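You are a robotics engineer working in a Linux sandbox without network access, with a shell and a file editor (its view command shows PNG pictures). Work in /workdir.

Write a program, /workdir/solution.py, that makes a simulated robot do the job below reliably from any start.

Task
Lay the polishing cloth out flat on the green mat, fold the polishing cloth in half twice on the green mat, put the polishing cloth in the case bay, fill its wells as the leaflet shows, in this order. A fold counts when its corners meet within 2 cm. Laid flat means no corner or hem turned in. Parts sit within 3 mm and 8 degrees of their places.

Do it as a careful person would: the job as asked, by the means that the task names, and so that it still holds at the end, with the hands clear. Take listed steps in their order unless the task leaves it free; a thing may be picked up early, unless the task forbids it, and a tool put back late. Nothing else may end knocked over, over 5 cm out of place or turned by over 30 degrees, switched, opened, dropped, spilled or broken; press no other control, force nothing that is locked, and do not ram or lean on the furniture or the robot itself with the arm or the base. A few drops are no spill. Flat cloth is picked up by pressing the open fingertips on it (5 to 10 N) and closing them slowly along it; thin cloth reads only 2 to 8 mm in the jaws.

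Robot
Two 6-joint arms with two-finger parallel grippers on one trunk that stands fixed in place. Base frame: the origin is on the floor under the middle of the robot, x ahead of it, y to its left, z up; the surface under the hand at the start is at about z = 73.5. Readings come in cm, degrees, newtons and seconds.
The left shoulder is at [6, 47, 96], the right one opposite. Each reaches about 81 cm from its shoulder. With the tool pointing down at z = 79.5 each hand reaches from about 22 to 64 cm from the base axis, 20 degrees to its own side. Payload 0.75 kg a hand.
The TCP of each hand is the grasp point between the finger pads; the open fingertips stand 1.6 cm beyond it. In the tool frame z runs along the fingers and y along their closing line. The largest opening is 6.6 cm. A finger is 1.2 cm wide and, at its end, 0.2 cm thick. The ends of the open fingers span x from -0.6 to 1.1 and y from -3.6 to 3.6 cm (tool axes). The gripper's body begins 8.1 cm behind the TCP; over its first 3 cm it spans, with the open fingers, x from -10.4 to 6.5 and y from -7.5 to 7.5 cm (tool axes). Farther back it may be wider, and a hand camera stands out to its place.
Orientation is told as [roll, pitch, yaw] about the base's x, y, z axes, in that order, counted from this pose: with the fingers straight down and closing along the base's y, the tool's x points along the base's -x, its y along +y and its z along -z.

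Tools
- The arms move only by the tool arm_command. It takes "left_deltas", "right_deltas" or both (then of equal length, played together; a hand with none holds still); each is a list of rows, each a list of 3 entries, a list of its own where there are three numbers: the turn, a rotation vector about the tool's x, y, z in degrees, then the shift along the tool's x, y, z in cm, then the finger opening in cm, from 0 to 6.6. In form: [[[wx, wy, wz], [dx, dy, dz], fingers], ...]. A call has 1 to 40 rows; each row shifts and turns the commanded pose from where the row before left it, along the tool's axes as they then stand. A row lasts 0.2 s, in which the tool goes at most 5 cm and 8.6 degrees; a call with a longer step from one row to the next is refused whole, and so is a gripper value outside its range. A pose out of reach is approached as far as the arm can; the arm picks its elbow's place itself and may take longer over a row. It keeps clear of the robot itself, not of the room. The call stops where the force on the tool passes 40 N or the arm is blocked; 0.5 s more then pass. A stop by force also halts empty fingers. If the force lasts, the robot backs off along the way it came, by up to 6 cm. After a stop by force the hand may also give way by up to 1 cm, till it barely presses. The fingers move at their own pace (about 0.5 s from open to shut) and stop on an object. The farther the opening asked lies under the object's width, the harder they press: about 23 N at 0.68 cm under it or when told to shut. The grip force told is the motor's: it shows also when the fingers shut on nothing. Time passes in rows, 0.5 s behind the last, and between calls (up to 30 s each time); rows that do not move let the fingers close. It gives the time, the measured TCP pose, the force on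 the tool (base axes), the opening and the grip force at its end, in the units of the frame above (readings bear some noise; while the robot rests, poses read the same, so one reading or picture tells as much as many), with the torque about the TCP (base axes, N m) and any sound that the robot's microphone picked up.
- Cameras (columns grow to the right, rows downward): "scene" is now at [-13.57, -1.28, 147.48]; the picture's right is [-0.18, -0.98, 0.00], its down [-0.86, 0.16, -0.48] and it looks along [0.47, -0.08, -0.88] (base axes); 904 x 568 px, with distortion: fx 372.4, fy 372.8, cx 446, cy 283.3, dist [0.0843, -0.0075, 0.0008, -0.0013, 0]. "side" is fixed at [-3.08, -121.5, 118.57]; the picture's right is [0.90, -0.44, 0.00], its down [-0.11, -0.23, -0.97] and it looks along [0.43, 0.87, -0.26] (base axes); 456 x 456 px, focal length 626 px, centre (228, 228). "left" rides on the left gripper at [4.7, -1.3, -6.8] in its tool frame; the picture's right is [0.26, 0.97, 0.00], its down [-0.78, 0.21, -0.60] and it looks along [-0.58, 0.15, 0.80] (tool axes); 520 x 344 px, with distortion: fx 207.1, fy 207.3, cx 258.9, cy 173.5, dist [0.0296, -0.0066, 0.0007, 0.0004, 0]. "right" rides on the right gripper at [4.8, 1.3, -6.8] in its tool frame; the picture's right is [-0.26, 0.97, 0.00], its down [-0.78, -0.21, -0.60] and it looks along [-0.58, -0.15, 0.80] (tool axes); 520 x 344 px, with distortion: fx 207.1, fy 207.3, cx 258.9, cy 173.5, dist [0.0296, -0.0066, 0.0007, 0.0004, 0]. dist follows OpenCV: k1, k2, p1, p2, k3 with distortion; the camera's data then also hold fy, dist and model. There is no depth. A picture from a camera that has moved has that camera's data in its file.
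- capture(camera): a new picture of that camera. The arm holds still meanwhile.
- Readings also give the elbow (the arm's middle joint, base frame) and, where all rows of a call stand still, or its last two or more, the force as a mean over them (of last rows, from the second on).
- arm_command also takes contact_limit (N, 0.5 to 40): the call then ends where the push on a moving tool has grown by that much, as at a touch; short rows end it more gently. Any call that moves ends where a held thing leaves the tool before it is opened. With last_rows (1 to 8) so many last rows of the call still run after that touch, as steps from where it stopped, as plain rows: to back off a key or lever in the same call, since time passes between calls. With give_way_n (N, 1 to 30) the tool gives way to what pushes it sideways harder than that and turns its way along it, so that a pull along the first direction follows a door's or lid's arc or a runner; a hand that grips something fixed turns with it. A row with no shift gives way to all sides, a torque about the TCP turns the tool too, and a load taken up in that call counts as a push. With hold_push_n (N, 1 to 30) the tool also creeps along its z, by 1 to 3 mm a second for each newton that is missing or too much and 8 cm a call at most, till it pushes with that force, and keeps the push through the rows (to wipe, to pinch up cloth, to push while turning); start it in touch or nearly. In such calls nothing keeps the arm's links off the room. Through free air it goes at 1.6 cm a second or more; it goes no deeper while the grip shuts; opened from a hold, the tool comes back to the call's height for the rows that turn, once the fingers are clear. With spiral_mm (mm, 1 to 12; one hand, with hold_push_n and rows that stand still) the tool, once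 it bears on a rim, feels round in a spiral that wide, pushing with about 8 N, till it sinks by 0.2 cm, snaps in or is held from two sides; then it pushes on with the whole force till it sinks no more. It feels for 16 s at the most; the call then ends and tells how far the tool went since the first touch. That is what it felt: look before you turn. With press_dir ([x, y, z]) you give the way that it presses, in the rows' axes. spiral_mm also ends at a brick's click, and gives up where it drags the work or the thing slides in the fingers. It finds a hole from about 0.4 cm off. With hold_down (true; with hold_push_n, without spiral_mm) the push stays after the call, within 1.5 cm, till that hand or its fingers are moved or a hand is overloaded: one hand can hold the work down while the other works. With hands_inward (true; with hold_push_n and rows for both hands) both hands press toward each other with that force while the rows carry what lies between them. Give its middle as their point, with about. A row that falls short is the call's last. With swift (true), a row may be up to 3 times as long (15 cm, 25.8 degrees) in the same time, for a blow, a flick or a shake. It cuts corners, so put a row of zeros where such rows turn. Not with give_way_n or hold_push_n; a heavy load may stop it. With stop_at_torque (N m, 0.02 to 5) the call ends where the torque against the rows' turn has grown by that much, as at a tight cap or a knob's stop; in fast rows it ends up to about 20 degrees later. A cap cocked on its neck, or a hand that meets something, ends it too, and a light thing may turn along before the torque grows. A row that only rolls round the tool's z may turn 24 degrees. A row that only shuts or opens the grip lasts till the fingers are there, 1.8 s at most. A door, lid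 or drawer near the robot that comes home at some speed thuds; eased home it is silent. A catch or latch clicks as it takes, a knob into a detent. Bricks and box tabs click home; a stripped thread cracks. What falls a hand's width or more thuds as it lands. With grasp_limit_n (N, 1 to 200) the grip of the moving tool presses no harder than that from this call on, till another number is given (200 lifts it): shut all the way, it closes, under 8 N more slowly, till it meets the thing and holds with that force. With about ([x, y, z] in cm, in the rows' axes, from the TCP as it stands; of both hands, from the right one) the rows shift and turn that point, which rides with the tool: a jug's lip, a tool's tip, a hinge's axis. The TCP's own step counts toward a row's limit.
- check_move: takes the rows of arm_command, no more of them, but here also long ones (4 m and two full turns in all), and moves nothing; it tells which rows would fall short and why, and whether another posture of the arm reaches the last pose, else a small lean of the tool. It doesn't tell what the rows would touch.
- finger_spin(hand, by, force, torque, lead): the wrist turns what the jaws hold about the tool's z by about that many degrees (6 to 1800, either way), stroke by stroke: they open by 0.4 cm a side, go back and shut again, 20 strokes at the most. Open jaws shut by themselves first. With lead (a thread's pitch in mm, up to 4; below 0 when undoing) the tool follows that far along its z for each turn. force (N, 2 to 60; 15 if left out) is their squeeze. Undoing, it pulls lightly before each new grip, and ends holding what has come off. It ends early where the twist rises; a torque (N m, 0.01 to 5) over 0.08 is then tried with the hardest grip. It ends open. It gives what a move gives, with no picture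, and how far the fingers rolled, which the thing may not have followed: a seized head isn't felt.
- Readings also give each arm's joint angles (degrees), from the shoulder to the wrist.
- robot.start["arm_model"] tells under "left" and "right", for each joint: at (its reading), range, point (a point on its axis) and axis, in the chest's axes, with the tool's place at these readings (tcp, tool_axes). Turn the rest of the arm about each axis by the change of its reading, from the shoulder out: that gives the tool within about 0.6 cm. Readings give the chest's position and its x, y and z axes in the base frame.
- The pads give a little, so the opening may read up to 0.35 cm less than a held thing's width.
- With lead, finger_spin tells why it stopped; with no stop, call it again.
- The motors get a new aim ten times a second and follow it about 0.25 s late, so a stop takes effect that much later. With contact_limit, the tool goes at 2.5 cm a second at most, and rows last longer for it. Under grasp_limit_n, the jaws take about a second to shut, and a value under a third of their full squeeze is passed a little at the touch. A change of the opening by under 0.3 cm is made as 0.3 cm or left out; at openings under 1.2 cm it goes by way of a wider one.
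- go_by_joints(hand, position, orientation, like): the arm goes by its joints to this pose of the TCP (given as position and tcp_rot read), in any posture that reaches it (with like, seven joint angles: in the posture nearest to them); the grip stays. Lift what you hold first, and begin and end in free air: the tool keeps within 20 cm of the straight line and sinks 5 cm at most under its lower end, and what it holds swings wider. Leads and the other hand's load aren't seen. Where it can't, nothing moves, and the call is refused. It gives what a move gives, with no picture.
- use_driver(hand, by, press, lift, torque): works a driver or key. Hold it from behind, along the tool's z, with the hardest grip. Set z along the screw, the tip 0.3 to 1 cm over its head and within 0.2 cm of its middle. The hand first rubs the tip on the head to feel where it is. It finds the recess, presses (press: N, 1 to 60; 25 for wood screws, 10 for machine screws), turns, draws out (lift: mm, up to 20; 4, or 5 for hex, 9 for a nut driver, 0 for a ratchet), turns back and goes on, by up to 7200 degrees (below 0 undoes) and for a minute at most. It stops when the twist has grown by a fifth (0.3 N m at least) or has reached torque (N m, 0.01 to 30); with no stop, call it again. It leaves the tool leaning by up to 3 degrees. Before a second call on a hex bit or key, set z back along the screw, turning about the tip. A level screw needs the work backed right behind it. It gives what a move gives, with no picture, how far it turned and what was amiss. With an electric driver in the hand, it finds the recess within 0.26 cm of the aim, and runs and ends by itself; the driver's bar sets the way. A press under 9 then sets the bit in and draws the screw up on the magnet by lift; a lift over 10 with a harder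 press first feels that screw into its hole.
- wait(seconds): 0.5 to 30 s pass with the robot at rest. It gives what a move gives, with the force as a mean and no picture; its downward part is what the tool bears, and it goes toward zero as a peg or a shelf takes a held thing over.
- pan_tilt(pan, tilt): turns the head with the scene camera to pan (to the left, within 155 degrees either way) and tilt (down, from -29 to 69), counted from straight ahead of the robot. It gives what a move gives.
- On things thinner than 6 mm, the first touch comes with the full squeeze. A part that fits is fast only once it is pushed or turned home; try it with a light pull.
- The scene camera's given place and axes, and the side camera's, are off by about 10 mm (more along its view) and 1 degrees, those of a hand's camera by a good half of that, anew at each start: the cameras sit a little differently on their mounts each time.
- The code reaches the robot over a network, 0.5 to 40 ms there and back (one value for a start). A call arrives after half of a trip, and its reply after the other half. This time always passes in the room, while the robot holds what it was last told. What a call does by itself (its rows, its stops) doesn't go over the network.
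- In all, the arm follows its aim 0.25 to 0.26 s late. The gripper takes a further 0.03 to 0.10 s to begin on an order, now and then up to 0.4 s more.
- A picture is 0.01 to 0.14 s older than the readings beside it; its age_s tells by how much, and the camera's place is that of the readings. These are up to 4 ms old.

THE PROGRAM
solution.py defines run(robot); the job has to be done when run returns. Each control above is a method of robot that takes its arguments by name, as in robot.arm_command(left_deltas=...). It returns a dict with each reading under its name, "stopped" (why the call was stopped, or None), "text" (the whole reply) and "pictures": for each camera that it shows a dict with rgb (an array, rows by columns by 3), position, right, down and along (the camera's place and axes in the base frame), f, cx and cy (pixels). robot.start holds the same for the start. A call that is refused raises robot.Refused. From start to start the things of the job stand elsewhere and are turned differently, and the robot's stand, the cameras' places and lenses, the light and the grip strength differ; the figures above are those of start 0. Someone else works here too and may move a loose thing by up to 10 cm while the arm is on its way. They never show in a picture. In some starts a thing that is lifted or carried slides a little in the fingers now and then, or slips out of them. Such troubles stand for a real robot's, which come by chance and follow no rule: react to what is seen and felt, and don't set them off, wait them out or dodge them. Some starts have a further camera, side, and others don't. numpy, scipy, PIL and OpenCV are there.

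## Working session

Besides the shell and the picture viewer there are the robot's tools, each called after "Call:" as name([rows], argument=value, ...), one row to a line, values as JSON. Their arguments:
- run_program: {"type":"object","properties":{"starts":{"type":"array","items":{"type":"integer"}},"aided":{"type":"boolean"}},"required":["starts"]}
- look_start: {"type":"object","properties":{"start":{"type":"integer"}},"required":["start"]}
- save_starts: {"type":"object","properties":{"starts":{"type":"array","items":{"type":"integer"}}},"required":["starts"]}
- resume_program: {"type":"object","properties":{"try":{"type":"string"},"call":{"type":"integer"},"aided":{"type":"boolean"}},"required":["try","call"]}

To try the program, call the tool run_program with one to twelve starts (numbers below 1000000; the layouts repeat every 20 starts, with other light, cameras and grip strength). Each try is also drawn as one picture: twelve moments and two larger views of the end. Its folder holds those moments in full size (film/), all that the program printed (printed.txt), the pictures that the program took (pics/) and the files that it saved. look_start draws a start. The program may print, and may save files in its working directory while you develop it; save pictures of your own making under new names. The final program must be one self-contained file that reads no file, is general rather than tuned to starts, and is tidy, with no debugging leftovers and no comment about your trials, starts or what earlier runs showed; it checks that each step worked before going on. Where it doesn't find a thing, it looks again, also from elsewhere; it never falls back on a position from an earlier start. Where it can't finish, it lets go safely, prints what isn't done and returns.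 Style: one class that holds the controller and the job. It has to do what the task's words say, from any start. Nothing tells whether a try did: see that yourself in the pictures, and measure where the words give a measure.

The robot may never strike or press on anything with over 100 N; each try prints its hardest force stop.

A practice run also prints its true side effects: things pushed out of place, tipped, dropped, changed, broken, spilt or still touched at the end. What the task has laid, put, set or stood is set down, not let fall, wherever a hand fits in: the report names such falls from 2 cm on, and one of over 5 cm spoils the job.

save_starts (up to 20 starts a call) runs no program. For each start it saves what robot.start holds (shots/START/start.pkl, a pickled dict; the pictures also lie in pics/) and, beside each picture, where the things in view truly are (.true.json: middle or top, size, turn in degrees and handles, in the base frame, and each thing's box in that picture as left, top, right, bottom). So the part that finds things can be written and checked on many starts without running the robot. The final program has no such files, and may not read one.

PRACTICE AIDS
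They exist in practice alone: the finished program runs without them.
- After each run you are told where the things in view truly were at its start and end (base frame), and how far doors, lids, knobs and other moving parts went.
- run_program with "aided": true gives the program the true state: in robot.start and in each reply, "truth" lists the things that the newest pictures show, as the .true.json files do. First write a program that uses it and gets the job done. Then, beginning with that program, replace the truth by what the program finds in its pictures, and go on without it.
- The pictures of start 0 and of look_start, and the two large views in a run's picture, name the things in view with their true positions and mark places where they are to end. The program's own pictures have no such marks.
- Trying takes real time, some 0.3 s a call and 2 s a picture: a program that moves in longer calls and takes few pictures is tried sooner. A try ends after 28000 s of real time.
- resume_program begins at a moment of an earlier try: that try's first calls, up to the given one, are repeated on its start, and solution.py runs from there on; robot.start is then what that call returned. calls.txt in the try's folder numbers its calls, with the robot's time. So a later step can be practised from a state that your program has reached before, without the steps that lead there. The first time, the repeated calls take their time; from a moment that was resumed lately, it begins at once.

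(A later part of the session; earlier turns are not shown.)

```bash
cd /workdir; cat src/50_fold.py src/90_job.py; cat dev.py; cat tmp/exp_c.py
```

```text
    # --------------------------------------------------------------- folding

    def level_spot(self, hand, point, yaw, least=0, skew=0, margin=2.4):
        """A pose on the mat with level fingertips, or None.

        It leans along its yaw as the reach needs, and turns up to skew away from the shoulder where that helps.
        """
        options = []
        for change in np.arange(0, skew + 1, 10):
            turned = yaw + change * np.sign(wrap(self.bearing(hand, point) - yaw))
            for lean in range(least, 43, 2):
                spot = at_height(point, MAT_Z + 0.1 + 0.49 * np.sin(np.radians(lean))), tool_axes(turned, lean)
                if self.reaches(hand, spot[0] - UP * 1.2, spot[1], margin):
                    if self.clearance(*spot, 4.8) > 0.6:
                        options.append((lean + change, spot))
                    break
        return min(options, key=lambda option: option[0])[1] if options else None

    def look_placed(self, hand):
        """A hand's picture, with the arm's error learnt anew from the mat's edges in it."""
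        camera = self.look(hand)
        change, seen = self.fit_camera(camera, self.mat_edges(), (12, 5, 2), vec(0.5, 0.5, 0.4, 1.5, 1.5, 1.5))
        if np.sort(seen.reshape(4, -1).sum(1))[1] >= 5:
            self.note_arm_error(hand, camera["read"], self.pose_behind(self.moved(camera, change)))
        return self.mounted(camera, self.true_pose(hand, *camera["read"]))

    def edge_middle(self, camera, middle, inward):
        """The middle of a full-length edge of the cloth, as this camera shows it near middle; or None.

        What the edge lacks of its length lies in waves, most of them in its far half.
        """
        outline = self.cloth_outline(camera)
        if outline is None:
            return None
        along = np.cross(UP, inward)
        along *= np.sign(along[0])
        u, v = ((outline[0][outline[1]] - middle) @ axis for axis in (along, inward))
        near = v[(abs(u) < 3) & (abs(v) < 3)]
        if len(near) < 8:
            return None
        v = v - np.median(near)
        ends = [u[(abs(u - end * CLOTH / 2) < 3) & (v > 1.2) & (v < 4.5)] for end in (1, -1)]
        if min(len(end) for end in ends) < 6:
            return None
        far, close = (np.median(end) for end in ends)
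        self.trace("edge %.2f" % (far - close), [])
        slack = max(0, CLOTH + 0.2 - (far - close))
        return middle + along * ((far + close) / 2 + slack * 0.3) + inward * np.median(near)

    def ridge_stations(self, centre, across, span, height, least=0):
        """Both hands facing each other on a ridge that runs from right to left with the heading across."""
        return {h: self.held_station(h, at_height(centre + toward(across) * SIDE[h] * span / 2, MAT_Z + height),
                                     across + 90 + 90 * SIDE[h], least) for h in HANDS}

    def edge_near(self, camera, point, inward):
        """The point moved along inward onto the cloth's edge, as this camera shows it; or None."""
        outline = self.cloth_outline(camera, point)
        if outline is None:
            return None
        u, v = ((outline[0][outline[1]] - point) @ axis for axis in (np.cross(UP, inward), inward))
        near = v[(abs(u) < 3) & (abs(v) < 2.5)]
        return point + inward * np.median(near) if len(near) >= 8 else None

    def bare_band(self, camera, hem, across):
        """How far the upper hem lies back from the lower one: it shows as a faint step from dark to light."""
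        back, aside = np.meshgrid(np.arange(0.2, 3.2, 0.05), np.arange(-1.5, 1.6, 0.1))
        points = hem - across * back[..., None] + np.cross(UP, across) * aside[..., None]
        light = np.log(self.sample(camera["rgb"], self.project(camera, points)) @ vec(1, 0.5, 0) + 5).mean(0)
        steps = light[4:] - light[:-4]
        return back[0, 1 + (steps - np.convolve(steps, np.ones(21) / 21, "same")).argmax()]

    def ridge_path(self, end, across, span, way, least):
        """The stations that hang a doubled cloth up by its ridge, swing it out and lay it, the ridge at end."""
        return [self.ridge_stations(end - toward(way) * back, across, span, height, least)
                for back, height in ((13, 17), (19, 15.5), (11, 8.3), (5, 3.5), (0, 1.2))]

    def strip_spots(self, hem, fold, far):
        """Where to take the once folded cloth, with the hand far on the lower hem and the other one near the fold.

        Gives (effort, {hand: spot}); the effort is endless where the hands do not get there together.
        """
        across, near = heading(hem - fold), OTHER[far]
        first = self.level_spot(far, hem - toward(across) * 0.1, across, 0, 0, 1.7)
        options = [(np.inf, None)]
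        for skew in (0, 10, 20, 30, 45) if first else ():
            for least in range(18, 43, 4):
                second = self.level_spot(near, fold + toward(across) * 0.55, across - SIDE[near] * skew, least, 0, 1.7)
                apart = self.hands_apart(first, second) if second else 0
                if apart > 2:
                    effort = lean_of(first[1]) + skew + lean_of(second[1]) / 2 + 12 * max(0, 3 - apart) + 8 * (far == "right")
                    options.append((effort, {far: first, near: second}))
        return min(options, key=lambda option: option[0])

    def take_sides(self, sight):
        """Pinch the flat cloth at the middles of its side hems; True if both hold."""
        middles = {h: (self.box_corner(sight, 45 * SIDE[h])["tip"] + self.box_corner(sight, 135 * SIDE[h])["tip"]) / 2
                   for h in HANDS}
        inward = {h: unit(middles[OTHER[h]] - middles[h]) for h in HANDS}
        for force in (15, 17):
            self.approach({h: (p + UP * 14, self.leaning(h, p + UP * 14, heading(inward[h]))) for h, p in middles.items()}, OPEN)
            spots = {}
            for h in middles:
                middle = self.edge_middle(self.look_placed(h), middles[h], inward[h])
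                middle = middles[h] if middle is None else middle
                spots[h] = self.level_spot(h, middle + inward[h] * 1.2, heading(inward[h]) - 13, 0, 30)
                self.grip_turn[h] = 0
            if None in spots.values():
                return False
            self.approach({h: (point + UP * 4, axes) for h, (point, axes) in spots.items()}, 4.8)
            if self.pinch(spots, force):
                return True
            middles = {h: middles[h] for h in HANDS if not self.holds(h)}
        return False

    def fold_once(self, sight):
        """Lift the flat cloth by the middles of its side hems and lay it down doubled; True if it was laid."""
        if not self.take_sides(sight):
            return False
        left, right = (self.pose(h)[0] for h in HANDS)
        span, centre, across = self.hand_gap(), (left + right) / 2, left - right

        def path(end, span):
            stations = self.ridge_path(end, 90, span, 180, 20)
            return stations[:-1] + [self.ridge_stations(end, 90, span, 1.0)]

        def cost(end):
            effort = min(self.strip_spots(end + vec(13.8, 0, 0), end - vec(1.4, 0, 0), h)[0] for h in HANDS)
            off = abs(end[1] - self.mat[1])
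            return min(effort, 200) + off + max(0, off - 3) * 8 + 40 * max(0, 1 - self.room_along(path(end, span + 0.5)))

        end = min((vec(max(self.mat[0] - 16.6, 32), self.mat[1] + y, MAT_Z) for y in (-3.6, -3, -2, -1, 0, 1, 2, 3, 3.6)), key=cost)
        self.trace("strip at %s cost %.0f" % (end - self.mat, cost(end)), [])
        if not self.carry([self.ridge_stations(centre, heading(across), span, z) for z in (8, 17)] + path(end, span)[:1], 1.7):
            return False
        span = self.draw_taut(lambda span: path(end, span)[0], span, span + 6, 1.9)
        if not (self.holds_all() and self.carry(path(end, span)[1:], 3.5)):
            return False
        self.trace("laid", HANDS)
        self.let_go(*HANDS)
        return True

    def take_strip(self, sight):
        """Pinch the once folded cloth across its middle; gives the heading from its fold to its hems, or None.

        A pinch takes one layer only, so the upper hem is first stroked back to bare the lower one, on which it rides.
        """
        hem, fold = ((self.box_corner(sight, way)["tip"] + self.box_corner(sight, -way)["tip"]) / 2 for way in (45, 135))
        across, far = unit(hem - fold), min(HANDS, key=lambda h: self.strip_spots(hem, fold, h)[0])
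        near, spots = OTHER[far], self.strip_spots(hem, fold, far)[1]
        if spots is None:
            return None

        def hover(hand, height, back=0.0, aside=0.0, opening=None):
            point = spots[hand][0] + UP * height - across * back + np.cross(UP, across) * SIDE[hand] * aside
            return {hand: (point, spots[hand][1], opening)}

        self.approach({h: hover(h, 13, 5)[h][:2] for h in HANDS}, OPEN)
        for h in HANDS:
            self.look_placed(h)
        self.trace("far %s scene %s %s" % (far, hem - self.mat, fold - self.mat), [])
        bare = 0
        for _ in range(3):
            self.play(self.route([{**hover(far, 4, bare + 1.3, 0, 4.6), **hover(near, 7, 3, 11, 4.3)}], 3))
            self.touch_down({far: hover(far, 0, bare + 1.3)[far][:2]})
            self.slide({far: self.pose(far)[0] - across * (1.85 - bare * 0.7)})
            self.lift_off(far)
            self.play(self.route([hover(far, 4, opening=4.3)] * 3, 3))
            camera = self.look(far)
            hem = self.edge_near(camera, hem, across)
            if hem is None:
                return None
            bare = self.bare_band(camera, hem, across)
            self.trace("R bare %.2f" % bare, [])
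            if bare > 0.85:
                break
        self.play(self.route([hover(near, 4)] * 3, 3))
        fold = self.edge_near(self.look(near), fold, across)
        if fold is None:
            return None
        spots = self.strip_spots(hem, fold, far)[1] or spots
        self.trace("hem %s fold %s width %.2f" % (hem - self.mat, fold - self.mat, (hem - fold) @ across), [])
        if not self.pinch(spots, 13, 0.2):
            again = {h: spot for h, spot in spots.items() if not self.holds(h)}
            self.play(self.route([{h: (point + UP * 4, axes, 4.3) for h, (point, axes) in again.items()}] * 3, 3))
            for h, (point, axes) in again.items():
                edge = self.edge_near(self.look(h), hem if h == far else fold, across)
                if edge is not None:
                    again[h] = (at_height(edge + across * (-0.25 if h == far else 0.75), point[2]), axes)
            if not self.pinch(again, 15, 0.2):
                return None
        return heading(across) if self.holds_all() else None

    def fold_again(self, sight):
        """Hang the once folded cloth up by its middle and lay it down with the new fold toward the case."""
        taken = self.take_strip(sight)
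        if taken is None:
            return False
        held = {h: self.aim(h) for h in HANDS}
        middle = (held["left"][0] + held["right"][0]) / 2
        self.trace("apart %.1f" % self.hands_apart(held["left"], held["right"]), HANDS)

        def poses(centre, across, z, wish=0):
            rotation, way = turn(UP * (across - taken)), {}
            for h, (point, axes) in held.items():
                point = at_height(centre, MAT_Z + z) + rotation @ at_height(point - middle, 0)
                rolls = sorted(range(-45, 46, 3), key=lambda roll: abs(roll - wish))
                rolled = (turn(toward(across) * roll) @ rotation @ axes for roll in rolls)
                way[h] = (point, next((axes for axes in rolled if self.reaches(h, point, axes, 1.7)), None), None)
            return way

        def possible(ways):
            return all(all(way[h][1] is not None for h in HANDS) and self.hands_apart(*(way[h][:2] for h in HANDS)) > 1
                       for way in ways)

        def path(end, across):
            return [poses(end + toward(across + 90) * back, across, z, ROLL * share)
                    for back, z, share in ((13, 18.5, 0), (18, 16.5, 0), (10.5, 8.3, 0.5), (5, 3.5, 1), (0, 1.4, 1))]

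        def cost(place):
            end, across = place
            square = np.array([end + toward(across) * side + toward(across + 90) * back for side in (-8, 8) for back in (-0.5, 15.2)])
            if np.abs((square - self.mat) @ self.mat_axes)[:, :2].max() > MAT / 2 - 0.2:
                return np.inf
            last = poses(end, across, 1.4, ROLL)
            if not possible([last]) or self.level_spot("right", end + toward(across + 90) * 1.5, across, 0, 10) is None:
                return np.inf
            room = min(self.clearance(*last[h][:2], 3) for h in HANDS)
            rolls = [rotvec(last[h][1] @ (turn(UP * (across - taken)) @ held[h][1]).T) @ toward(across) for h in HANDS]
            self.rolls = rolls
            return (abs(across) / 5 + (ROLL - min(rolls)) / 6
                    - (end - self.mat) @ vec(0.4, 0.1, 0) + 40 * max(0, 1 - room))

        places = [(self.on_mat(x, y), across) for x in np.arange(-9, 1, 1.5) for y in range(-14, 3, 2) for across in (-15, 0, 15, 30, 45)]
        place = next((place for place in sorted(places, key=cost) if cost(place) < np.inf and possible(path(*place))), None)
        if place is None:
            return False
        ways, hung = path(*place), poses(middle, taken, 17.5)
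        self.trace("R square at %s %d cost %.0f rolls %s" % (place[0] - self.mat, place[1], cost(place), np.round(self.rolls)), [])
        if not self.play(self.route([poses(middle, taken, 8), hung], 1.5)):
            return False
        self.across = taken
        self.peek('hung')
        if not (self.play(self.route(ways[:1], 2)) and self.holds_all() and self.play(self.route(ways[1:], 3))):
            return False
        for _ in range(2):
            self.steer({h: ways[-1][h][:2] for h in HANDS})
        self.across = place[1]
        self.trace("laid", HANDS)
        self.peek('laid')
        self.let_go(*HANDS, opening=1.4, away=toward(place[1] - 90) * 2.3 + UP * 0.8)
        self.fold_heading = place[1] - 90
        return True

    def stow_cloth(self, sight):
        """Pinch the folded cloth's last fold and draw it over the case's rim into the bay."""
        if not (self.survey() and self.place_by_case()):
            return False
        hand, bay = "right", self.in_case(*BAY[:2])
        case_error = self.arm_errors[hand][-1]
        ends = [self.box_corner(sight, self.fold_heading + way)["tip"] for way in (45, -45)]
        middle, yaw = (ends[0] + ends[1]) / 2, heading(ends[0] - ends[1])
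        inward = toward(yaw + 90)
        spot = self.level_spot(hand, middle + inward * 0.7, yaw, 0, 10)
        if spot is None:
            return False
        self.approach({hand: (middle + UP * 7, spot[1])}, OPEN)
        for bite in (2.0, 2.4, 2.8):
            middle = self.edge_near(self.look_placed(hand), middle, inward)
            spot = None if middle is None else self.level_spot(hand, middle + inward * (bite - 0.6) / 2, yaw, 0, 10)
< truncated lines 271-351 >
...ed) and name in self.places):
                continue
            home = self.places[name][0] if home is None else home
            if self.take_part(name) and self.insert_part(name):
                self.seated.append(name)
                if not self.stands_crooked(name):
                    return True
                crooked = self.seated.pop()
            elif self.held:
                self.stand_back(name, home)
        return False

    def work(self):
        self.park()
        if not (self.calibrate_head() and all(map(self.calibrate_arm, HANDS)) and self.survey()):
            return
        if not self.do_cloth():
            return
        for name in PARTS:
            if not self.fill_well(name):
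                return
import glob,sys,time,pickle
_src=''.join(open(f).read() for f in sorted(glob.glob('/workdir/src/[0-9]*.py')))
exec(compile(_src,'/workdir/tmp/all.py','exec'))
try: open('/workdir/tmp/all.py','w').write(_src)
except OSError: pass
np.set_printoptions(precision=2,suppress=True,linewidth=200)
def rpy(R): return Rotation.from_matrix(R@TOOL_DOWN).as_euler('xyz',degrees=True)
import builtins
def print(*a,**k):
    with open('log.txt','a') as f: builtins.print(*a,**k,file=f)
class Spy:
    """Robot wrapper that keeps the truth and prints stops."""
    def __init__(s,robot):
        s.r=robot; s.start=robot.start; s.Refused=robot.Refused; s.truth=robot.start.get('truth'); s.n=0; s.clock=0
    def __getattr__(s,name):
        def call(**kw):
            r=getattr(s.r,name)(**kw); s.n+=1; s.clock=r.get('clock',s.clock)
            if name=='capture' and 'truth' in r: s.truth=r['truth']
            if r.get('stopped'): print(f'  [{s.n}] STOP',r['stopped'][:160])
            if name=='arm_command':
                for l in r['text'].split('\n'):
                    if not l.startswith(('left_','right_','clock','chest','head','left joints allow','right joints allow','truth','stops so far')) and not r.get('stopped') and l.strip(): print(f'  [{s.n}] TEXT',l[:250])
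            return r
        return call
class Dev(Job):
    def __init__(s,robot):
        super().__init__(Spy(robot)); s.k=0
    def thing(s,name):
        for t in s.robot.truth or []:
            if t['name']==name: return t
    def show(s,h,tag=''):
        r=s.reading; p,R=s.pose(h); a,B=s.aim(h)
        print(f"[{s.robot.n}] {tag} t={r['clock']} {h} aim {a} {rpy(B).round()} off {p-a} F {r[h+'_ft_force']} op {r[h+'_opening']} gf {r[h+'_grip_force']}")
    def offset(s):
        t=s.thing('green mat'); return s.mat-np.array(t['top']) if t else np.zeros(3)
    def corners(s):
        t=s.thing('polishing cloth'); return t and np.array(t['own_corners'])+s.offset()
    def topview(s,cam,x0=-26,x1=24,y0=-44,y1=46,res=0.125,z=73.8):
        X=np.stack(np.meshgrid(np.arange(x1,x0,-res)+s.mat[0],np.arange(y1,y0,-res)+s.mat[1],[z],indexing='ij'),-1)[:,:,0]
        im=np.clip(s.sample(cam['rgb'],s.project(cam,X)),0,255).astype(np.uint8)[...,::-1].copy()
        return im,lambda p:(int((s.mat[1]+y1-p[1])/res),int((s.mat[0]+x1-p[0])/res))
    def snap(s,tag,cam=None,marks=()):
        cam=cam or s.look('scene'); im,px=s.topview(cam); c=s.corners(); t=s.thing('polishing cloth')
        if c is not None:
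            for i,p in enumerate(c): cv2.circle(im,px(p),2,(255,0,0),-1); cv2.putText(im,str(i),px(p),0,.5,(255,255,255))
            print(f'[{s.robot.n}] SNAP {s.k} {tag} t={s.robot.clock}',(c-s.mat).round(1).tolist(),'top',t['top_z'],'open',t['lies_open'])
        for p,d in marks: cv2.circle(im,px(p),5,(0,255,255) if d<1.2 else (0,0,255),1)
        cv2.putText(im,f'{s.k} {tag}',(3,16),0,.6,(0,255,255),2); cv2.imwrite(f'top_{s.k:02d}.png',im)
        pickle.dump((tag,dict(cam,rgb=np.clip(cam['rgb'],0,255).astype(np.uint8)),s.mat,s.mat_axes,c,t),open(f'snap_{s.k:02d}.pkl','wb')); s.k+=1
        pickle.dump(({k:v for k,v in s.__dict__.items() if k!='robot' and not callable(v)},s.robot.n,s.robot.truth),open(f'state_{s.k-1:02d}.pkl','wb'))
        return cam
    @classmethod
    def restore(cls,robot,folder,k):
        s=cls.__new__(cls); d,n,t=pickle.load(open(f'/workdir/runs/{folder}/state_{k:02d}.pkl','rb')); s.__dict__.update(dict(dict(places={},seated=[],case=None,case_axes=np.eye(3),held=None,lean=0,lowest_at=None,true_corner=False),**d)); s.robot=Spy(robot); s.robot.n=n; s.robot.truth=t
        for h in HANDS:
            if norm(s.pose(h)[0]-s.aim(h)[0])>3: s.command[h]=s.read_tcp(h)
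        return s
    def setup(s):
        s.park(); assert s.calibrate_head()
        for h in HANDS: assert s.calibrate_arm(h); print(h,s.mount[h][0]-s.told_mount[h][0],[e for _,e in s.arm_errors[h]])
        print('mat',s.mat,rotvec(s.mat_axes),'offset',s.offset(),'head',s.head_error,s.gains)
    def side(s,tag):
        try: cv2.imwrite(f'side_{tag}.png',np.asarray(s.robot.capture(camera='side')['pictures']['side']['rgb'])[...,::-1])
        except Exception as e: pass
    def trace(s,tag,hands):
        r=s.reading
        print(f"[{s.robot.n}] {tag} t={r['clock']}",*[f"| {h[0]} at {(s.pose(h)[0]-s.mat).round(1)} lag {(s.aim(h)[0]-s.pose(h)[0]).round(1)} yaw {yaw_of(s.pose(h)[1]):.0f} lean {np.degrees(np.arccos(-s.pose(h)[1][2,2])):.0f} F {r[h+'_ft_force']} op {r[h+'_opening']} gf {r[h+'_grip_force']}" for h in hands])
        if tag in ('hang',): s.side(f'{s.robot.n:03d}')
    def see_cloth(s):
        s.park(); cam=s.look('scene'); look=s.look; park=s.park
        s.look=lambda n:cam; s.park=lambda:None
        try: r=super().see_cloth()
        finally: del s.look, s.park
        s.snap('see',cam,[(k['tip'],s.corner_doubt(k)) for k in r['corners']] if r else ())
        if r: print('    area %.0f sides %.1f %.1f over %.1f'%(r['area'],*r['sides'],s.overhang(r)),*[f"| {(k['tip']-s.mat)[:2].round(1)} y{k['yaw']:.0f} a{k['angle']:.0f} b{k['blunt']:.1f} r{k['runs'][0]:.0f},{k['runs'][1]:.0f} d{s.corner_doubt(k):.1f}" for k in r['corners'][:4]])
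        return r
    def shot(s,h,tag,centre=None,half=55,zoom=3):
        """Upright close-up from a hand's camera, saved as cu_NN.png."""
        cam=s.look(h); c=s.project(cam,s.pose(h)[0] if centre is None else centre)
        im=cv2.getRectSubPix(np.clip(255*(cam['rgb']/255)**0.7,0,255).astype(np.uint8),(2*half,2*half),tuple(np.clip(c,0,519).astype(float)))[::-1,::-1,::-1]
        im=cv2.resize(im,(250,250),interpolation=cv2.INTER_CUBIC); cv2.putText(im,tag,(3,14),0,.45,(0,255,255))
        cv2.imwrite(f'cu_{len(glob.glob("cu_*.png")):02d}.png',im)
    def look_away(s):
        s.park(); s.robot.pan_tilt(pan=150,tilt=-20)
def variant():
    import os
    n=len(glob.glob('/workdir/tmp/var_*')); open(f'/workdir/tmp/var_{n}','w').close(); return n
def near(cs,p): return min(cs,key=lambda k:norm((k['tip']-p)[:2]))
def view(s,name,tag,centre,half=14):
    """Crop of half cm round a point from any camera, saved as a close-up."""
    cam=s.camera_of(s.robot.capture(camera=name)['pictures'][name]) if name=='side' else s.look(name)
    c=s.project(cam,centre); n=int(cam['lens'][0,0]*half/((centre-cam['at'])@cam['axes'][:,2]))
    im=cv2.getRectSubPix(np.clip(255*(cam['rgb']/255)**0.8,0,255).astype(np.uint8),(2*n,2*n),tuple(c.astype(float)))[...,::-1]
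    if name in HANDS: im=im[::-1,::-1]
    im=cv2.resize(im,(250,250),interpolation=cv2.INTER_CUBIC); cv2.putText(im,tag,(3,14),0,.45,(0,255,255))
    cv2.imwrite(f'cu_{len(glob.glob("cu_*.png")):02d}.png',im)
def spread(s):
    c=s.corners(); print('SPREAD 3d %.2f 2d %.2f'%(norm(c[:,None]-c[None]).max(),norm((c[:,None]-c[None])[...,:2]).max()))
def truth(s):
    s.robot.capture(camera='scene'); return s.corners()
def save_pic(s,cam,tag):
    pickle.dump((dict(cam,rgb=np.clip(cam['rgb'],0,255).astype(np.uint8)),s.mat,s.mat_axes,s.corners(),s.reading[cam['name']+'_opening'] if cam['name'] in HANDS else 0),open(f'pic_{tag}.pkl','wb'))
def _debug(s,name,tag):
    cam=s.last_camera; im=np.clip(255*(cam['rgb']/255)**0.8,0,255).astype(np.uint8)[...,::-1].copy(); im=cv2.resize(im,None,fx=2,fy=2,interpolation=cv2.INTER_CUBIC)
    dot=lambda P,c:[cv2.circle(im,tuple((q*2+.5).round().astype(int).tolist()),0,c,-1) for q in np.clip(s.project(cam,P),-9,999)]
    for e in s.case_edges(cam): dot(e[0],(0,255,255))
    p,R=s.pose_behind(cam); f,a=p+R@s.held[0],R@s.held[1]; ring=np.array([turn(a*t)@unit(np.cross(a,vec(1,0,0))) for t in range(0,360,10)])
    for z,r,_ in PARTS[name].get("rings",((0,1.2,0),(8.8,.2,0))): dot(f+a*z+ring*r,(255,0,255))
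    im=im[::-1,::-1][190:,330:730].copy(); cv2.putText(im,name+' '+tag,(3,14),0,.5,(0,255,255)); cv2.imwrite(f'cu_{len(glob.glob("cu_*.png")):02d}.png',im)
    pickle.dump((name,tag,dict(cam,rgb=np.clip(cam['rgb'],0,255).astype(np.uint8)),{k:v for k,v in s.__dict__.items() if k not in('robot','last_camera') and not callable(v)}),open(f'dbg_{len(glob.glob("dbg_*.pkl")):02d}.pkl','wb'))
Dev.debug=_debug
def parts_truth(s):
    s.robot.capture(camera='scene'); c=s.thing('optics care case')
    print('case',c and (c['centre'],c['yaw']),*[(t['name'][:7],(np.array(t['centre'])-(c['centre'] if c else 0))[:2].round(1).tolist(),t['foot_top_z'][0],t['tilt']) for t in s.robot.truth if t['name'] in ('lens spray','dust blower','swab tube','dusting brush','grease pot','colour filter')])
def jac(s,h):
    m=s.robot.start['arm_model'][h]; q=np.array(s.reading[h+'_joint angles'])-m['at']; R=np.eye(3); t=np.zeros(3); cols=[]; p=s.read_tcp(h)[0]-s.robot.start['chest position']
    for i in range(7):
        a=R@np.array(m['axis'][i],float); o=R@np.array(m['point'][i],float)+t
        if i!=2: cols.append(np.r_[np.cross(a,p-o)*np.pi/180,a])
        D=turn(a*q[i]); R=D@R; t=D@(t-o)+o
    return np.array(cols).T
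_play=Job.play
def play(s,rows,**o):
    r=_play(s,rows,**o)
    if getattr(s,'jlog',None) is not None:
        h='right'; p,R=s.read_tcp(h); c,C=s.command[h]; J=jac(s,h)
        s.jlog.append((s.robot.n,np.array(s.reading[h+'_joint angles'])[[0,1,3,4,5,6]],np.linalg.solve(J,np.r_[c-p,rotvec(C@R.T)]),J,p,R,s.reading[h+'_ft_force']))
    return r
Dev.play=play
import os
START=int(os.getcwd().split('start')[-1]) if 'start' in os.getcwd() else int(os.environ.get('START',0))
def report(s,tag,sight):
    c=s.corners(); c=c[np.argsort([heading(p-c.mean(0))%360 for p in c])]
    print('R',tag,'a%.0f'%sight['area'],'lnrf',norm(np.roll(c,-1,0)-c).round(1),'diag',norm(c[:2]-c[2:]).round(1),'z',(c[:,2]-MAT_Z).round(1),'top %.1f'%(s.thing('polishing cloth')['top_z']-MAT_Z),'over %.1f'%s.overhang(sight),'#%d'%(s.k-1))
def hems(s,tag=''):
    c=s.corners(); c=c[np.argsort([wrap(heading(p-c.mean(0))+45) for p in c])]
    print('HEMS',tag,'near right far left',norm(np.roll(c,-1,0)-c).round(1),'z',(c[:,2]-MAT_Z).round(1),'x',(c[:,0]-s.mat[0]).round(1))
def strip_report(s,sight):
    c=s.corners(); c=c[np.argsort(c[:,1])]; out=[]
    for pair in (c[2:],c[:2]):
        lo,hi=pair[np.argsort(pair[:,2])]; out.append((hi-lo).round(1))
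    print('R fold1 top-lower left',out[0],'right',out[1],'hem',(c.mean(0)-s.mat).round(1),'sides',np.round(sight['sides'],1),'#%d'%(s.k-1))
def square_report(s,across):
    c=s.corners(); d=(c-c.mean(0))@turn(UP*across)
    print('R square along',d[:,0].round(1),'out',d[:,1].round(1),'z',(c[:,2]-MAT_Z).round(1),'SPREAD %.2f'%norm(c[:,None]-c[None]).max(),'#%d'%(s.k-1))
import sys; sys.path.insert(0,'/workdir')
from dev import *
from dev import print
import traceback
class X(Dev):
    LIMIT=240
    across=0
    def see_cloth(s):
        if s.robot.clock>s.LIMIT and len(s.done)<1: raise RuntimeError('time')
        s.sight=super().see_cloth(); return s.sight
    def is_flat(s,sight,lenience=0):
        r=super().is_flat(sight,lenience)
        if r: report(s,'flat %s'%r,sight)
        return r
    def trace(s,tag,hands):
        super().trace(tag,hands)
        if tag.startswith('hang '): s.span=tag.split()[1]
    def draw_out(s,sight): print('R draw'); return super().draw_out(sight)
    def unfold(s,sight): print('R unfold'); return super().unfold(sight)
    def lay_out(s,c,way): s.span='-'; r=super().lay_out(c,way); print('R',('AB'[int(r>0)] if r else 'AB'[int(way>0)]+'-fail')+'@%.0f%s/%s'%(s.robot.clock,'(b)' if r and r!=way else '',s.span)); return r
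    def spread_sides(s,sight): print('R spread'); return super().spread_sides(sight)
    def pull_corners(s,sight): print('R pull'); return super().pull_corners(sight)
    def attempt(s,step,sight):
        res=[]; r=super().attempt(lambda x:res.append(step(x)),sight); n=step.__name__
        print('R',n,res[0],r and 'a%.0f %s w%.1f'%(r['area'],np.round(r['sides'],1),r['waves']),'t=%.0f'%s.robot.clock)
        if s.corners() is None: return r
        if n=='fold_once' and r: strip_report(s,r)
        if n=='fold_again' and res[0]: square_report(s,s.across)
        return r
    def cloth_in_bay(s):
        r=super().cloth_in_bay(); s.snap('bay'); s.bay(r); return r
    def bay(s,r):
        c=s.corners(); b=s.in_case(*BAY[:2])
        if c is not None: print('R bay',r,((c-b)@s.case_axes)[:,:2].mean(0).round(1),'z',(c[:,2]-FLOOR_Z).round(1),'SPREAD %.2f'%norm(c[:,None]-c[None]).max())
    def release_part(s):
        super().release_part(); cam=s.look('right')
        pickle.dump((s.name,dict(cam,rgb=np.clip(cam['rgb'],0,255).astype(np.uint8)),{k:v for k,v in s.__dict__.items() if k not in('robot','last_camera','sight') and not callable(v)},s.robot.truth),open(f'rel_{len(glob.glob("rel_*.pkl")):02d}.pkl','wb'))
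    def fill_well(s,name):
        s.name=name; s.LIMIT=1e9; t=s.robot.clock; r=super().fill_well(name); s.park(); cam=s.snap(name)
        c=s.thing('optics care case'); ts=[t for t in s.robot.truth if t['name']==(name if 'filter' not in name else 'colour filter')]
        tt=min(ts,key=lambda t:norm((np.array(t['centre'])+s.offset()-s.seat(name))[:2])) if ts else None
        print('R part',name,r,'%.0fs'%(s.robot.clock-t),'true foot',tt and (tt['foot_top_z'][0],tt['tilt']))
        return r
class Y(X):
    watch=False
    def take_strip(s,sight): s.watch=True; return super().take_strip(sight)
    def let_go(s,*a,**k): s.watch=False; return super().let_go(*a,**k)
    def peek(s,tag):
        if not s.watch or tag=='down': return
        for h in HANDS: s.shot(h,'%d %s %s %.2f'%(START,tag,h[0],s.reading[h+'_opening']),half=100)
    def do_cloth(s):
        try: s.cloth()
        except RuntimeError: print('R timeout')
        return True
    def cloth(s):
        s.done=[]; sight=s.lay_flat()
        s.done,s.fold_heading=[STEPS[0]],-90
        sight=s.attempt(s.fold_once,sight)
        if s.is_strip(sight): sight=s.attempt(s.fold_again,sight)
        if sight['area']<300:
            s.attempt(s.stow_cloth,sight); s.cloth_in_bay()
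            p=s.in_case(0,2,FLOOR_Z+16); s.approach({'right':(p,s.leaning('right',p,60))},OPEN); save_pic(s,s.look('right'),'bay')
def run(robot):
    s=Dev(robot); s.__class__=Y
    try: s.work()
    except Exception: print(traceback.format_exc())
    finally: s.held=None; s.look_away()
```

```bash
cd /workdir; sed -n 255,300p src/50_fold.py; cat src/90_job.py
```

```text
    def stow_cloth(self, sight):
        """Pinch the folded cloth's last fold and draw it over the case's rim into the bay."""
        if not (self.survey() and self.place_by_case()):
            return False
        hand, bay = "right", self.in_case(*BAY[:2])
        case_error = self.arm_errors[hand][-1]
        ends = [self.box_corner(sight, self.fold_heading + way)["tip"] for way in (45, -45)]
        middle, yaw = (ends[0] + ends[1]) / 2, heading(ends[0] - ends[1])
        inward = toward(yaw + 90)
        spot = self.level_spot(hand, middle + inward * 0.7, yaw, 0, 10)
        if spot is None:
            return False
        self.approach({hand: (middle + UP * 7, spot[1])}, OPEN)
        for bite in (2.0, 2.4, 2.8):
            middle = self.edge_near(self.look_placed(hand), middle, inward)
            spot = None if middle is None else self.level_spot(hand, middle + inward * (bite - 0.6) / 2, yaw, 0, 10)
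            if spot is None:
                return False
            self.approach({hand: (spot[0] + UP * 4.5, spot[1])}, bite + 0.6)
            if self.pinch({hand: spot}, 15):
                break
            self.approach({hand: (middle + UP * 7, spot[1])}, OPEN)
        else:
            return False
        self.grip_turn[hand] = yaw_of(spot[1]) - heading(inward)
        self.arm_errors[hand].append(case_error)
        tail, stations = middle + inward * 11, []
        for x, y, z in ((4.5, 14, 4.5), (3.5, 7, 4.5), (1.8, 0, 4.5), (1.2, -4, 3), (1, -6.8, 2)):
            point = at_height(bay + vec(x, y, 0), MAT_Z + z)
            while self.leaning(hand, point - UP, None) is None or lean_of(self.leaning(hand, point - UP, None)) > 40:
                point = point - toward(self.bearing(hand, point)) * 0.5
            tail = point + unit(at_height(tail - point, 0)) * 11
            stations.append({hand: self.held_station(hand, point, heading(tail - point))})
        if not self.carry(stations, 1.5):
            return False
        self.steer({hand: (point, self.aim(hand)[1])})
        self.trace("laid", [hand])
        self.let_go(hand, opening=3)
        return True

    # ---------------------------------------------------------------- the job

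    @staticmethod
    def is_strip(sight):
        return 410 < sight["area"] < 464 and sight["sides"][0] < 16.3 and 28.5 < sight["sides"][1] < 31.2

    @staticmethod
    def is_square(sight, lenience=0):
        """Whether the twice folded cloth has the outline that it has only where its corners meet."""
        return (212 - 4 * lenience < sight["area"] < 245 and sight["sides"][1] < 16.1 + 0.3 * lenience
                and sight["waves"] < 1.7 + 0.5 * lenience)

    def cloth_in_bay(self):
        if not self.survey():
            return False
        bay = self.in_case(*BAY[:2], FLOOR_Z)
        outline = self.cloth_outline(self.look("scene"), bay, FLOOR_Z + 0.6)
        if outline is None:
            return False
        local = (outline[0] - bay) @ self.case_axes
        area = cv2.contourArea(local[:, :2].astype(np.float32))
        self.trace("R in bay: area %.0f from %s to %s" % (area, local.min(0)[:2], local.max(0)[:2]), [])
        return area > 120 and np.percentile(np.abs(local[:, :2]).max(1), 90) < 10.4

    def attempt(self, step, sight):
        """Do one step with the cloth, lay down what is still held and look at the outcome."""
        step(sight)
        self.put_down()
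        return self.see_cloth()

    def do_cloth(self):
        """Lay the cloth flat, fold it twice and stow it; what goes wrong is tried again, if need be from the start."""
        for count in range(7):
            sight = self.lay_flat()
            if sight is None:
                return False
            self.done, self.fold_heading = [STEPS[0]], -90
            sight = self.attempt(self.fold_once, sight)
            for _ in range(4):
                if sight and self.is_strip(sight):
                    sight = self.attempt(self.fold_again, sight)
            for _ in range(3):
                if sight and self.is_square(sight, count // 2):
                    self.done = STEPS[:2]
                    sight = self.attempt(self.stow_cloth, sight)
                    if self.cloth_in_bay():
                        self.done = STEPS[:3]
                        return True
            if sight and 0.75 * np.prod(sight["sides"]) < sight["area"] < 500:
                self.unfold(sight)
        return False

    def fill_well(self, name):
        """Take a part to its well and see that it stands in it; what goes wrong is tried again."""
        home, crooked = None, None
        for _ in range(6):
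            if not (self.survey(crooked=crooked) and name in self.places):
                continue
            home = self.places[name][0] if home is None else home
            if self.take_part(name) and self.insert_part(name):
                self.seated.append(name)
                if not self.stands_crooked(name):
                    return True
                crooked = self.seated.pop()
            elif self.held:
                self.stand_back(name, home)
        return False

    def work(self):
        self.park()
        if not (self.calibrate_head() and all(map(self.calibrate_arm, HANDS)) and self.survey()):
            return
        if not self.do_cloth():
            return
        for name in PARTS:
            if not self.fill_well(name):
                return
```

```bash
cd /workdir; cat src/60_parts_sight.py
```

```text
    # ------------------------------------------ seeing the case and the parts

    def colour_maps(self, camera):
        """For each colour of the parts and the case, how much each pixel has it; judged against the table's wood."""
        rgb = cv2.GaussianBlur(camera["rgb"], (0, 0), 0.6)
        red, blue = self.chroma(rgb)
        light = np.log(rgb[..., 1] + 4)
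        wood = (abs(red - 0.08) < 0.08) & (abs(blue + 0.23) < 0.09) & (light > 4.4)
        for values, usual in ((red, 0.08), (blue, -0.23), (light, 5.0)):
            values -= np.median(values[wood]) if wood.sum() > 500 else usual
        lit, neutral = above(light, -2.2, 0.4), above(0.27, abs(red), 0.1)
        maps = {"red": above(red + blue, 0.4, 0.3) * above(red, 0.2, 0.15),
                "green": above(-red - blue, 0.35, 0.3) * above(0.15, blue, 0.1) * above(-red, 0.2, 0.15),
                "blue": above(blue - red, 0.6, 0.3) * above(blue, 0.2, 0.1),
                "yellow": above(-blue, 0.3, 0.3) * above(0.25, abs(red), 0.1) * above(light, -0.9, 0.3),
                "brown": above(red - blue, 0.09, 0.1) * above(-light, 0.2, 0.25) * above(0.3, abs(red), 0.1),
                "cool": above(blue - red, 0.15, 0.15) * above(blue, 0.08, 0.08) * lit,
                "dark": above(-light, 0.7, 0.5) * neutral * above(blue, -0.2, 0.1)}
        maps["slate"] = np.maximum(maps["cool"] * neutral, maps["dark"])
        maps["grey"] = maps["cool"] * neutral * above(light, -0.4, 0.3)
        maps["plain"] = np.ones_like(light)
        if camera["name"] in HANDS:
            maps["plain"] -= self.behind_fingers(camera)
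        return {colour: (values * maps["plain"]).astype(np.float32) for colour, values in maps.items()}

    def likeness(self, camera, maps, name, feet, axes):
        """How well a part with these feet and axes fits the picture: about 1 where it is, 0 elsewhere."""
        sunk = CASE_Z - FLOOR_Z if feet[0, 2] == FLOOR_Z else 0
        bands = [(max(low, sunk), high, radius, colour) for low, high, radius, colour in PARTS[name]["bands"] if colour]
        view = unit(camera["at"] - feet - axes * bands[-1][1] / 2)
        end_on = (view * axes).sum(-1)
        near = unit(view - axes * end_on[:, None] + 1e-6)
        frame = np.stack([near, np.cross(axes, near), axes * np.ones_like(near)], 1)
        side_on = np.sqrt(1 - end_on ** 2)
        total, weights = 0, 0

        def seen(colour, points):
            pixels = self.project(camera, feet[:, None] + np.array(points, float) @ frame)
            return self.sample(maps[colour], pixels).mean(1), self.sample(maps["plain"], pixels).mean(1)

        def ring(radius, z, angles):
            return [toward(angle) * radius + UP * z for angle in angles]

        for low, high, radius, colour in bands:
            heights = low + (high - low) * vec(0.2, 0.5, 0.8)
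            patches = [([p for z in heights for p in ring(radius, z, (-55, -15, 15, 55))],
                        [p for z in heights for p in ring(radius + 0.35, z, (-90, 90))], (high - low) * side_on)]
            if high == bands[-1][1]:
                patches.append((ring(radius - 0.2, high, range(0, 360, 30)) + ring(radius / 2, high, range(0, 360, 90)),
                                ring(radius + 0.35, high, range(90, 271, 20)), 1.6 * radius * np.maximum(end_on, 0)))
            if low == 0:
                patches.append((ring(radius, 0.25, (-45, -15, 15, 45)), ring(radius + 0.4, -0.1, (-45, -15, 15, 45)), 0.6))
            for inside, outside, size in patches:
                (match, shown), (spill, _) = seen(colour, inside), seen(colour, outside)
                weight = size * (2 if high == bands[-1][1] else 1)
                total, weights = total + weight * (match - spill * shown), weights + weight * (0.3 + 0.7 * shown)
        return total / weights

    def search_part(self, camera, maps, name, feet, axis=UP):
        """The likeliest of these feet, refined, and its likeness."""
        for step in (0.25, 0.06, None):
            scores = self.likeness(camera, maps, name, feet, axis)
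            foot = feet[scores > scores.max() - 0.01].mean(0) if step is None else feet[scores.argmax()]
            if step:
                feet = foot + grid(5 * step, 5 * step, step)
        return foot, scores.max()

    def in_case(self, x, y, z=CASE_Z):
        return at_height(self.case + self.case_axes @ vec(x, y, 0), z)

    def search_case(self, camera, maps, centres, yaws):
        """The likeliest of these places of the case by its grey block of wells: (likeness, centre, yaw)."""
        wells = np.array([part["well"] for part in PARTS.values()])
        block = vec(0, -9.8, 0) + grid(9.45, 4.65, 1.55)
        block = block[(norm(block[:, None, :2] - wells[:, :2]) - wells[:, 2]).min(1) > 0.35]
        around = vec(0, -9.8, 0) + grid(10.8, 6, 1.2)
        around = around[(around[:, 0] > 10.5) | (abs(around[:, 1] + 9.8) > 5.5)]
        holes = np.array([vec(x, y, 0) + toward(angle) * radius / 2 for x, y, radius in wells for angle in (0, 120, 240)])
        options = []
        for yaw in yaws:
            grey = [self.sample(maps["grey"], self.project(camera, centres[:, None] + points @ turn(UP * yaw).T)).mean(1)
                    for points in (block, around, holes)]
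            scores = grey[0] - 0.7 * grey[1] - 0.5 * grey[2]
            options.append((scores.max(), centres[scores > scores.max() - 0.005].mean(0), yaw))
        return max(options, key=lambda option: option[0])

    def case_edges(self, camera, focus=None):
        """The rims of the empty wells and of their block; the well of the part named as focus counts most."""
        def grey(colours):
            red, blue = self.chroma(colours)
            return (abs(red) < 0.16) & (blue > -0.1) & (blue < 0.25) & (colours[..., 1] > 50)

        def hole(inside, outside):
            return 1.0 * (grey(outside) & (outside[..., 1] > 1.2 * inside[..., 1]) & (abs(self.chroma(inside)[0]) < 0.25))

        def near_side(inside, outside):
            return 1.0 * (grey(inside) & grey(outside) & (inside[..., 1] > 1.12 * outside[..., 1] + 4))

        def far_side(inside, outside):
            return 1.0 * (grey(inside) & (inside[..., 1] > 80) & ((inside[..., 1] > 1.2 * outside[..., 1])
                          | (self.chroma(inside)[1] - self.chroma(outside)[1] > 0.12)))

        def rim(inside, outside):
            return 1.0 * ((outside[..., 1] > 1.5 * inside[..., 1]) & (self.chroma(outside)[1] < -0.1))

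        edges = []
        for name in (name for name in PARTS if name not in self.seated):
            x, y, radius = PARTS[name]["well"]
            out = np.array([toward(angle) for angle in range(0, 360, 3 if name == focus else 12)])
            edges.append((self.in_case(x, y, FLOOR_Z + WELL_DEPTH) + out * radius, np.cross(UP, out), out, hole))
        for start, end, count in (((10, -15), (10, -4.6), 14), ((10, -4.6), (-10, -4.6), 22), ((-10, -4.6), (-10, -15), 14),
                                  ((-10, -15), (10, -15), 22), ((10, -4.6), (10, 15), 14)):
            strength, z = (rim, CASE_Z + 0.2) if end[1] > 0 else (far_side, CASE_Z)
            start, end = self.in_case(*start, z), self.in_case(*end, z)
            if (camera["at"] - start) @ unit(np.cross(end - start, UP)) > 1:
                strength = near_side
            along = np.tile(end - start, (count, 1))
            edges.append((start + along * np.linspace(0.04, 0.96, count)[:, None], along, np.cross(along, UP), strength))
        return edges

    def covered(self, camera, places):
        """The pixels that the fingers and the parts at {name: (foot, axis)} cover."""
        covered = self.behind_fingers(camera) if camera["name"] in HANDS else np.zeros(camera["rgb"].shape[:2], np.uint8)
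        for name, (foot, axis) in places.items():
            across = unit(np.cross(axis, vec(1, 0.1, 0.2)))
            ring = np.array([turn(axis * angle) @ across for angle in range(0, 360, 30)])
            for low, high, radius, _ in PARTS[name]["bands"]:
                points = np.concatenate([foot + axis * z + ring * (radius + 0.08) for z in (low, high)])
                if name in self.seated:
                    points[:, 2] = np.maximum(points[:, 2], CASE_Z)
                if ((points - camera["at"]) @ camera["axes"][:, 2]).min() > 1:
                    pixels = np.clip(self.project(camera, points), -999, 1999).astype(np.int32)
                    cv2.fillConvexPoly(covered, cv2.convexHull(pixels), 1)
        return covered

    def seat(self, name):
        """Where a part's foot stands in its well."""
        return self.in_case(*PARTS[name]["well"][:2], FLOOR_Z)

    def seats(self):
        return {name: (self.seat(name), UP) for name in self.seated}

    def fit_to_case(self, camera, widths, spread, held=None):
        """The change that puts the camera right by the case's edges, and how many points on them show."""
        places = self.seats()
        if held:
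            point, axes = self.pose_behind(camera)
            places[held] = (point + axes @ self.held[0], axes @ self.held[1])
        plain = 1 - self.covered(camera, places)
        change, seen = self.fit_camera(dict(camera, rgb=camera["rgb"] * plain[..., None]),
                                       self.case_edges(camera, held), widths, spread)
        return change, seen.sum()

    def find_case(self, camera, maps, centres, yaws):
        """Look for the case at these places; False if it does not show."""
        likeness, centre, yaw = self.search_case(camera, maps, centres, yaws)
        if likeness < 0.3:
            return False
        self.case, self.case_axes = centre, turn(UP * yaw)
        change, seen = self.fit_to_case(camera, (5, 3, 2), vec(3, 3, 0, 0, 0, 3))
        if seen >= 30:
            back = turn(-UP * change[5])
            self.case = at_height(camera["at"] + back @ (centre - camera["at"] - change[:3]), CASE_Z)
            self.case_axes = back @ self.case_axes
        self.trace("case %.2f seen %d %s yaw %.1f" % (likeness, seen, self.case - self.mat, rotvec(self.case_axes)[2]), [])
        return True

    def survey(self, held=None, crooked=None):
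        """Find the case and the parts on the table, or crooked in their well; False if the case does not show."""
        self.park()
        camera = self.look("scene")
        maps = self.colour_maps(camera)
        if not self.find_case(camera, maps, self.on_mat(5, -38, CASE_Z) + grid(14, 16, 0.8), range(-40, 41, 5)):
            return False
        feet = self.on_mat(-2, -34, TABLE_Z) + grid(22, 32, 0.5)
        feet = feet[(np.abs((feet - self.case) @ self.case_axes)[:, :2] > vec(10.5, 15.5)).any(1)]
        self.places = self.seats()
        for name in (name for name in PARTS if name not in self.seated + [held]):
            plain = 1 - self.covered(camera, self.places)
            shown = {colour: values * plain for colour, values in maps.items()}
            foot, likeness = self.search_part(camera, shown, name, feet)
            if likeness <= 0.4 and name == crooked:
                foot, likeness = self.search_part(camera, shown, name, self.seat(name) + grid(3, 3, 0.5))
            self.trace("%s %.2f %s" % (name, likeness, foot - self.mat), [])
            if likeness > 0.4:
                self.places[name] = (foot, UP)
        return True

    def fit_cylinder(self, view, name):
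        """How a part sits between the fingers by the edges of its rings: (foot, axis), or None if they do not show."""
        rgb = cv2.GaussianBlur(view["rgb"], (0, 0), 1)
        level = cv2.GaussianBlur(rgb, (0, 0), 5).mean(-1, keepdims=True) + 12
        gx, gy = (cv2.Sobel(rgb, -1, *order, scale=1 / 8) / level for order in ((1, 0), (0, 1)))
        slopes = np.stack([(gy * gy).mean(-1), -2 * (gx * gy).mean(-1), (gx * gx).mean(-1)], -1)
        foot, axis = self.held
        near = unit(np.cross(axis, np.cross(view["at"] - foot, axis)))
        frame = np.stack([near, np.cross(axis, near), axis])
        arcs = [(z, radius, angle) for z, radius, half in PARTS[name]["rings"]
                for angle in np.linspace(-half, half, 20)]
        weights = np.array([2.0 if z == 0 or half == 180 else 1 for z, _, half in PARTS[name]["rings"]]).repeat(20)
        points = foot + np.array([toward(angle) * radius + UP * z for z, radius, angle in arcs]) @ frame
        along = np.array([toward(angle + 90) for _, _, angle in arcs]) @ frame
        u, v = unit(self.project(view, points + along * 1e-2) - self.project(view, points)).T
        change = np.zeros(4)
        for halves, counts in (((1.2, 0, 1.6, 24), (25, 1, 17, 17)), ((0.15, 0.1, 0.3, 3), (7, 5, 7, 7)),
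                               ((0.05, 0.04, 0.1, 1), (5, 5, 5, 5))):
            steps = np.meshgrid(*(np.linspace(-half, half, count) for half, count in zip(halves, counts)))
            changes = change + np.stack(steps, -1).reshape(-1, 4)
            moved = points @ turn(changes[:, 3:] * vec(0, -1, 0)) + changes[:, None, :3]
            pixels = self.project(view, moved)
            slope = np.sqrt(np.abs((self.sample(slopes, pixels) * np.stack([u * u, u * v, v * v], -1)).sum(-1)))
            slope[:, :20] *= above(pixels[:, 30, 1] - pixels[:, 10, 1], 4, 2)[:, None]  # the ring over it may hide the foot
            scores = slope / (slope + 0.05) @ weights / weights.sum()
            best = (scores - 0.02 * np.minimum(norm(changes / vec(0.5, 0.2, 0.5, 2.5)), 8)).argmax()
            change = changes[best]
        self.trace("held %.2f change %s" % (scores[best], change), [])
        tilt = turn(vec(0, change[3], 0))
        return (tilt @ foot + change[:3], tilt @ axis) if scores[best] > 0.42 else None

    def blower_edges(self, view, foot, axis):
        """The outlines of the held dust blower's stem, bulb and nozzle, where they do not cover each other."""
        def red(inside, outside):
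            inside, outside = (np.add(*self.chroma(colours)) for colours in (inside, outside))
            return 1.0 * ((inside > 0.35) & (outside < inside * 0.45))

        def metal(inside, outside):
            return 1.0 * (np.add(*self.chroma(inside)) < 0.2)

        across = unit(np.cross(vec(0, 1, 0), axis))
        ring = np.array([toward(angle) for angle in range(0, 360, 8)]) @ [across, np.cross(axis, across) * SQUEEZE, axis]
        shapes = [np.concatenate([foot + axis * z + ring * radius for z, radius in piece]) for piece in BLOWER]
        pixels = [self.project(view, shape).astype(np.float32) for shape in shapes]
        hulls, edges = [cv2.convexHull(p, returnPoints=False)[:, 0] for p in pixels], []
        outlines = [p[hull] for p, hull in zip(pixels, hulls)]
        for shape, hull, outline, strength in zip(shapes, hulls, outlines, (red, red, metal)):
            length = np.r_[0, np.cumsum(norm(np.roll(outline, -1, 0) - outline))]
            points = np.stack([np.interp(np.arange(0, length[-1], 3), length[:-1], values, period=length[-1])
                               for values in shape[hull].T], -1)
            along = unit(np.roll(points, -1, 0) - np.roll(points, 1, 0))
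            free = [all(other is outline or cv2.pointPolygonTest(other, tuple(p), True) < -2 for other in outlines)
                    for p in self.project(view, points)]
            if any(free):
                edges.append((points[free], along[free], unit(np.cross(along, points - view["at"]))[free], strength))
        return edges

    def fit_blower(self, view):
        """How the dust blower sits between the fingers, where its bulb may also roll: (foot, axis), or None."""
        middle, axis = self.held[0] + self.held[1] * BULB, self.held[1]
        for widths, pieces in (((18, 10), 2), ((8, 5), 3), ((4, 2), 3)):
            edges = self.blower_edges(view, middle - axis * BULB, axis)[:pieces]
            change, seen = self.fit_camera(dict(view, pivot=middle), edges, widths, vec(0.4, 0.06, 0.4, 6, 10, 0))
            back = turn(-change[3:])
            middle, axis = middle - back @ change[:3], back @ axis
        self.trace("blower %.2f foot %s axis %s" % (seen.mean(), middle - axis * BULB, axis), [])
        return (middle - axis * BULB, axis) if seen.mean() > 0.45 else None

    def place_by_case(self):
        """Look at the case with the right hand to learn that arm's error there; False if it does not show."""
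        for x, y, z in ((-13, -8, 90), (-15, -3, 93), (-11, -13, 88)):
            point = self.in_case(x, y, z)
            axes = self.leaning("right", point, 0)
            if axes is not None:
                self.approach({"right": (point, axes)}, None)
                if self.look_at_case((18, 9, 4, 2), (1, 1, 0.6, 1.5, 1.5, 2)):
                    return True
        return False

    def look_at_case(self, widths, spread, held=None, play=0):
        """Learn the right arm's error anew from the case in its hand's picture; False if too little of it shows.

        The held part is placed anew as well, if it has shifted in the fingers by more than play.
        """
        camera = self.look("right")
        if held:
            view = dict(camera, at=self.mount["right"][0], axes=self.mount["right"][1])
            place = self.fit_cylinder(view, held) if "rings" in PARTS[held] else self.fit_blower(view)
            if place and norm(place[0] - self.held[0]) > play:
                self.held = place
        change, seen = self.fit_to_case(camera, widths, vec(*spread), held)
        self.trace("case seen %d change %s" % (seen, change), [])
        self.last_camera = self.moved(camera, change)
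        if seen >= 25:
            self.note_arm_error("right", camera["read"], self.pose_behind(self.moved(camera, change)))
        return seen >= 25

    def stands_crooked(self, name):
        """Whether the hand's camera, over the well, shows the part off its seat."""
        camera = self.look("right")
        change, seen = self.fit_to_case(camera, (7, 3, 2), vec(0.5, 0.5, 0.15, 0.3, 0.3, 0.7))
        camera = self.moved(camera, change)
        maps = self.colour_maps(camera)
        maps["slate"] -= maps["grey"]
        foot, likeness = self.search_part(camera, maps, name, self.seat(name) + grid(1.2, 1.2, 0.3))
        self.trace("R stands %.2f seen %d like %.2f" % (norm(foot - self.seat(name)), seen, likeness), [])
        return likeness > 0.5 and norm(foot - self.seat(name)) > (1.2 if seen < 25 else 0.7 if "rings" in PARTS[name] else 0.3)
```

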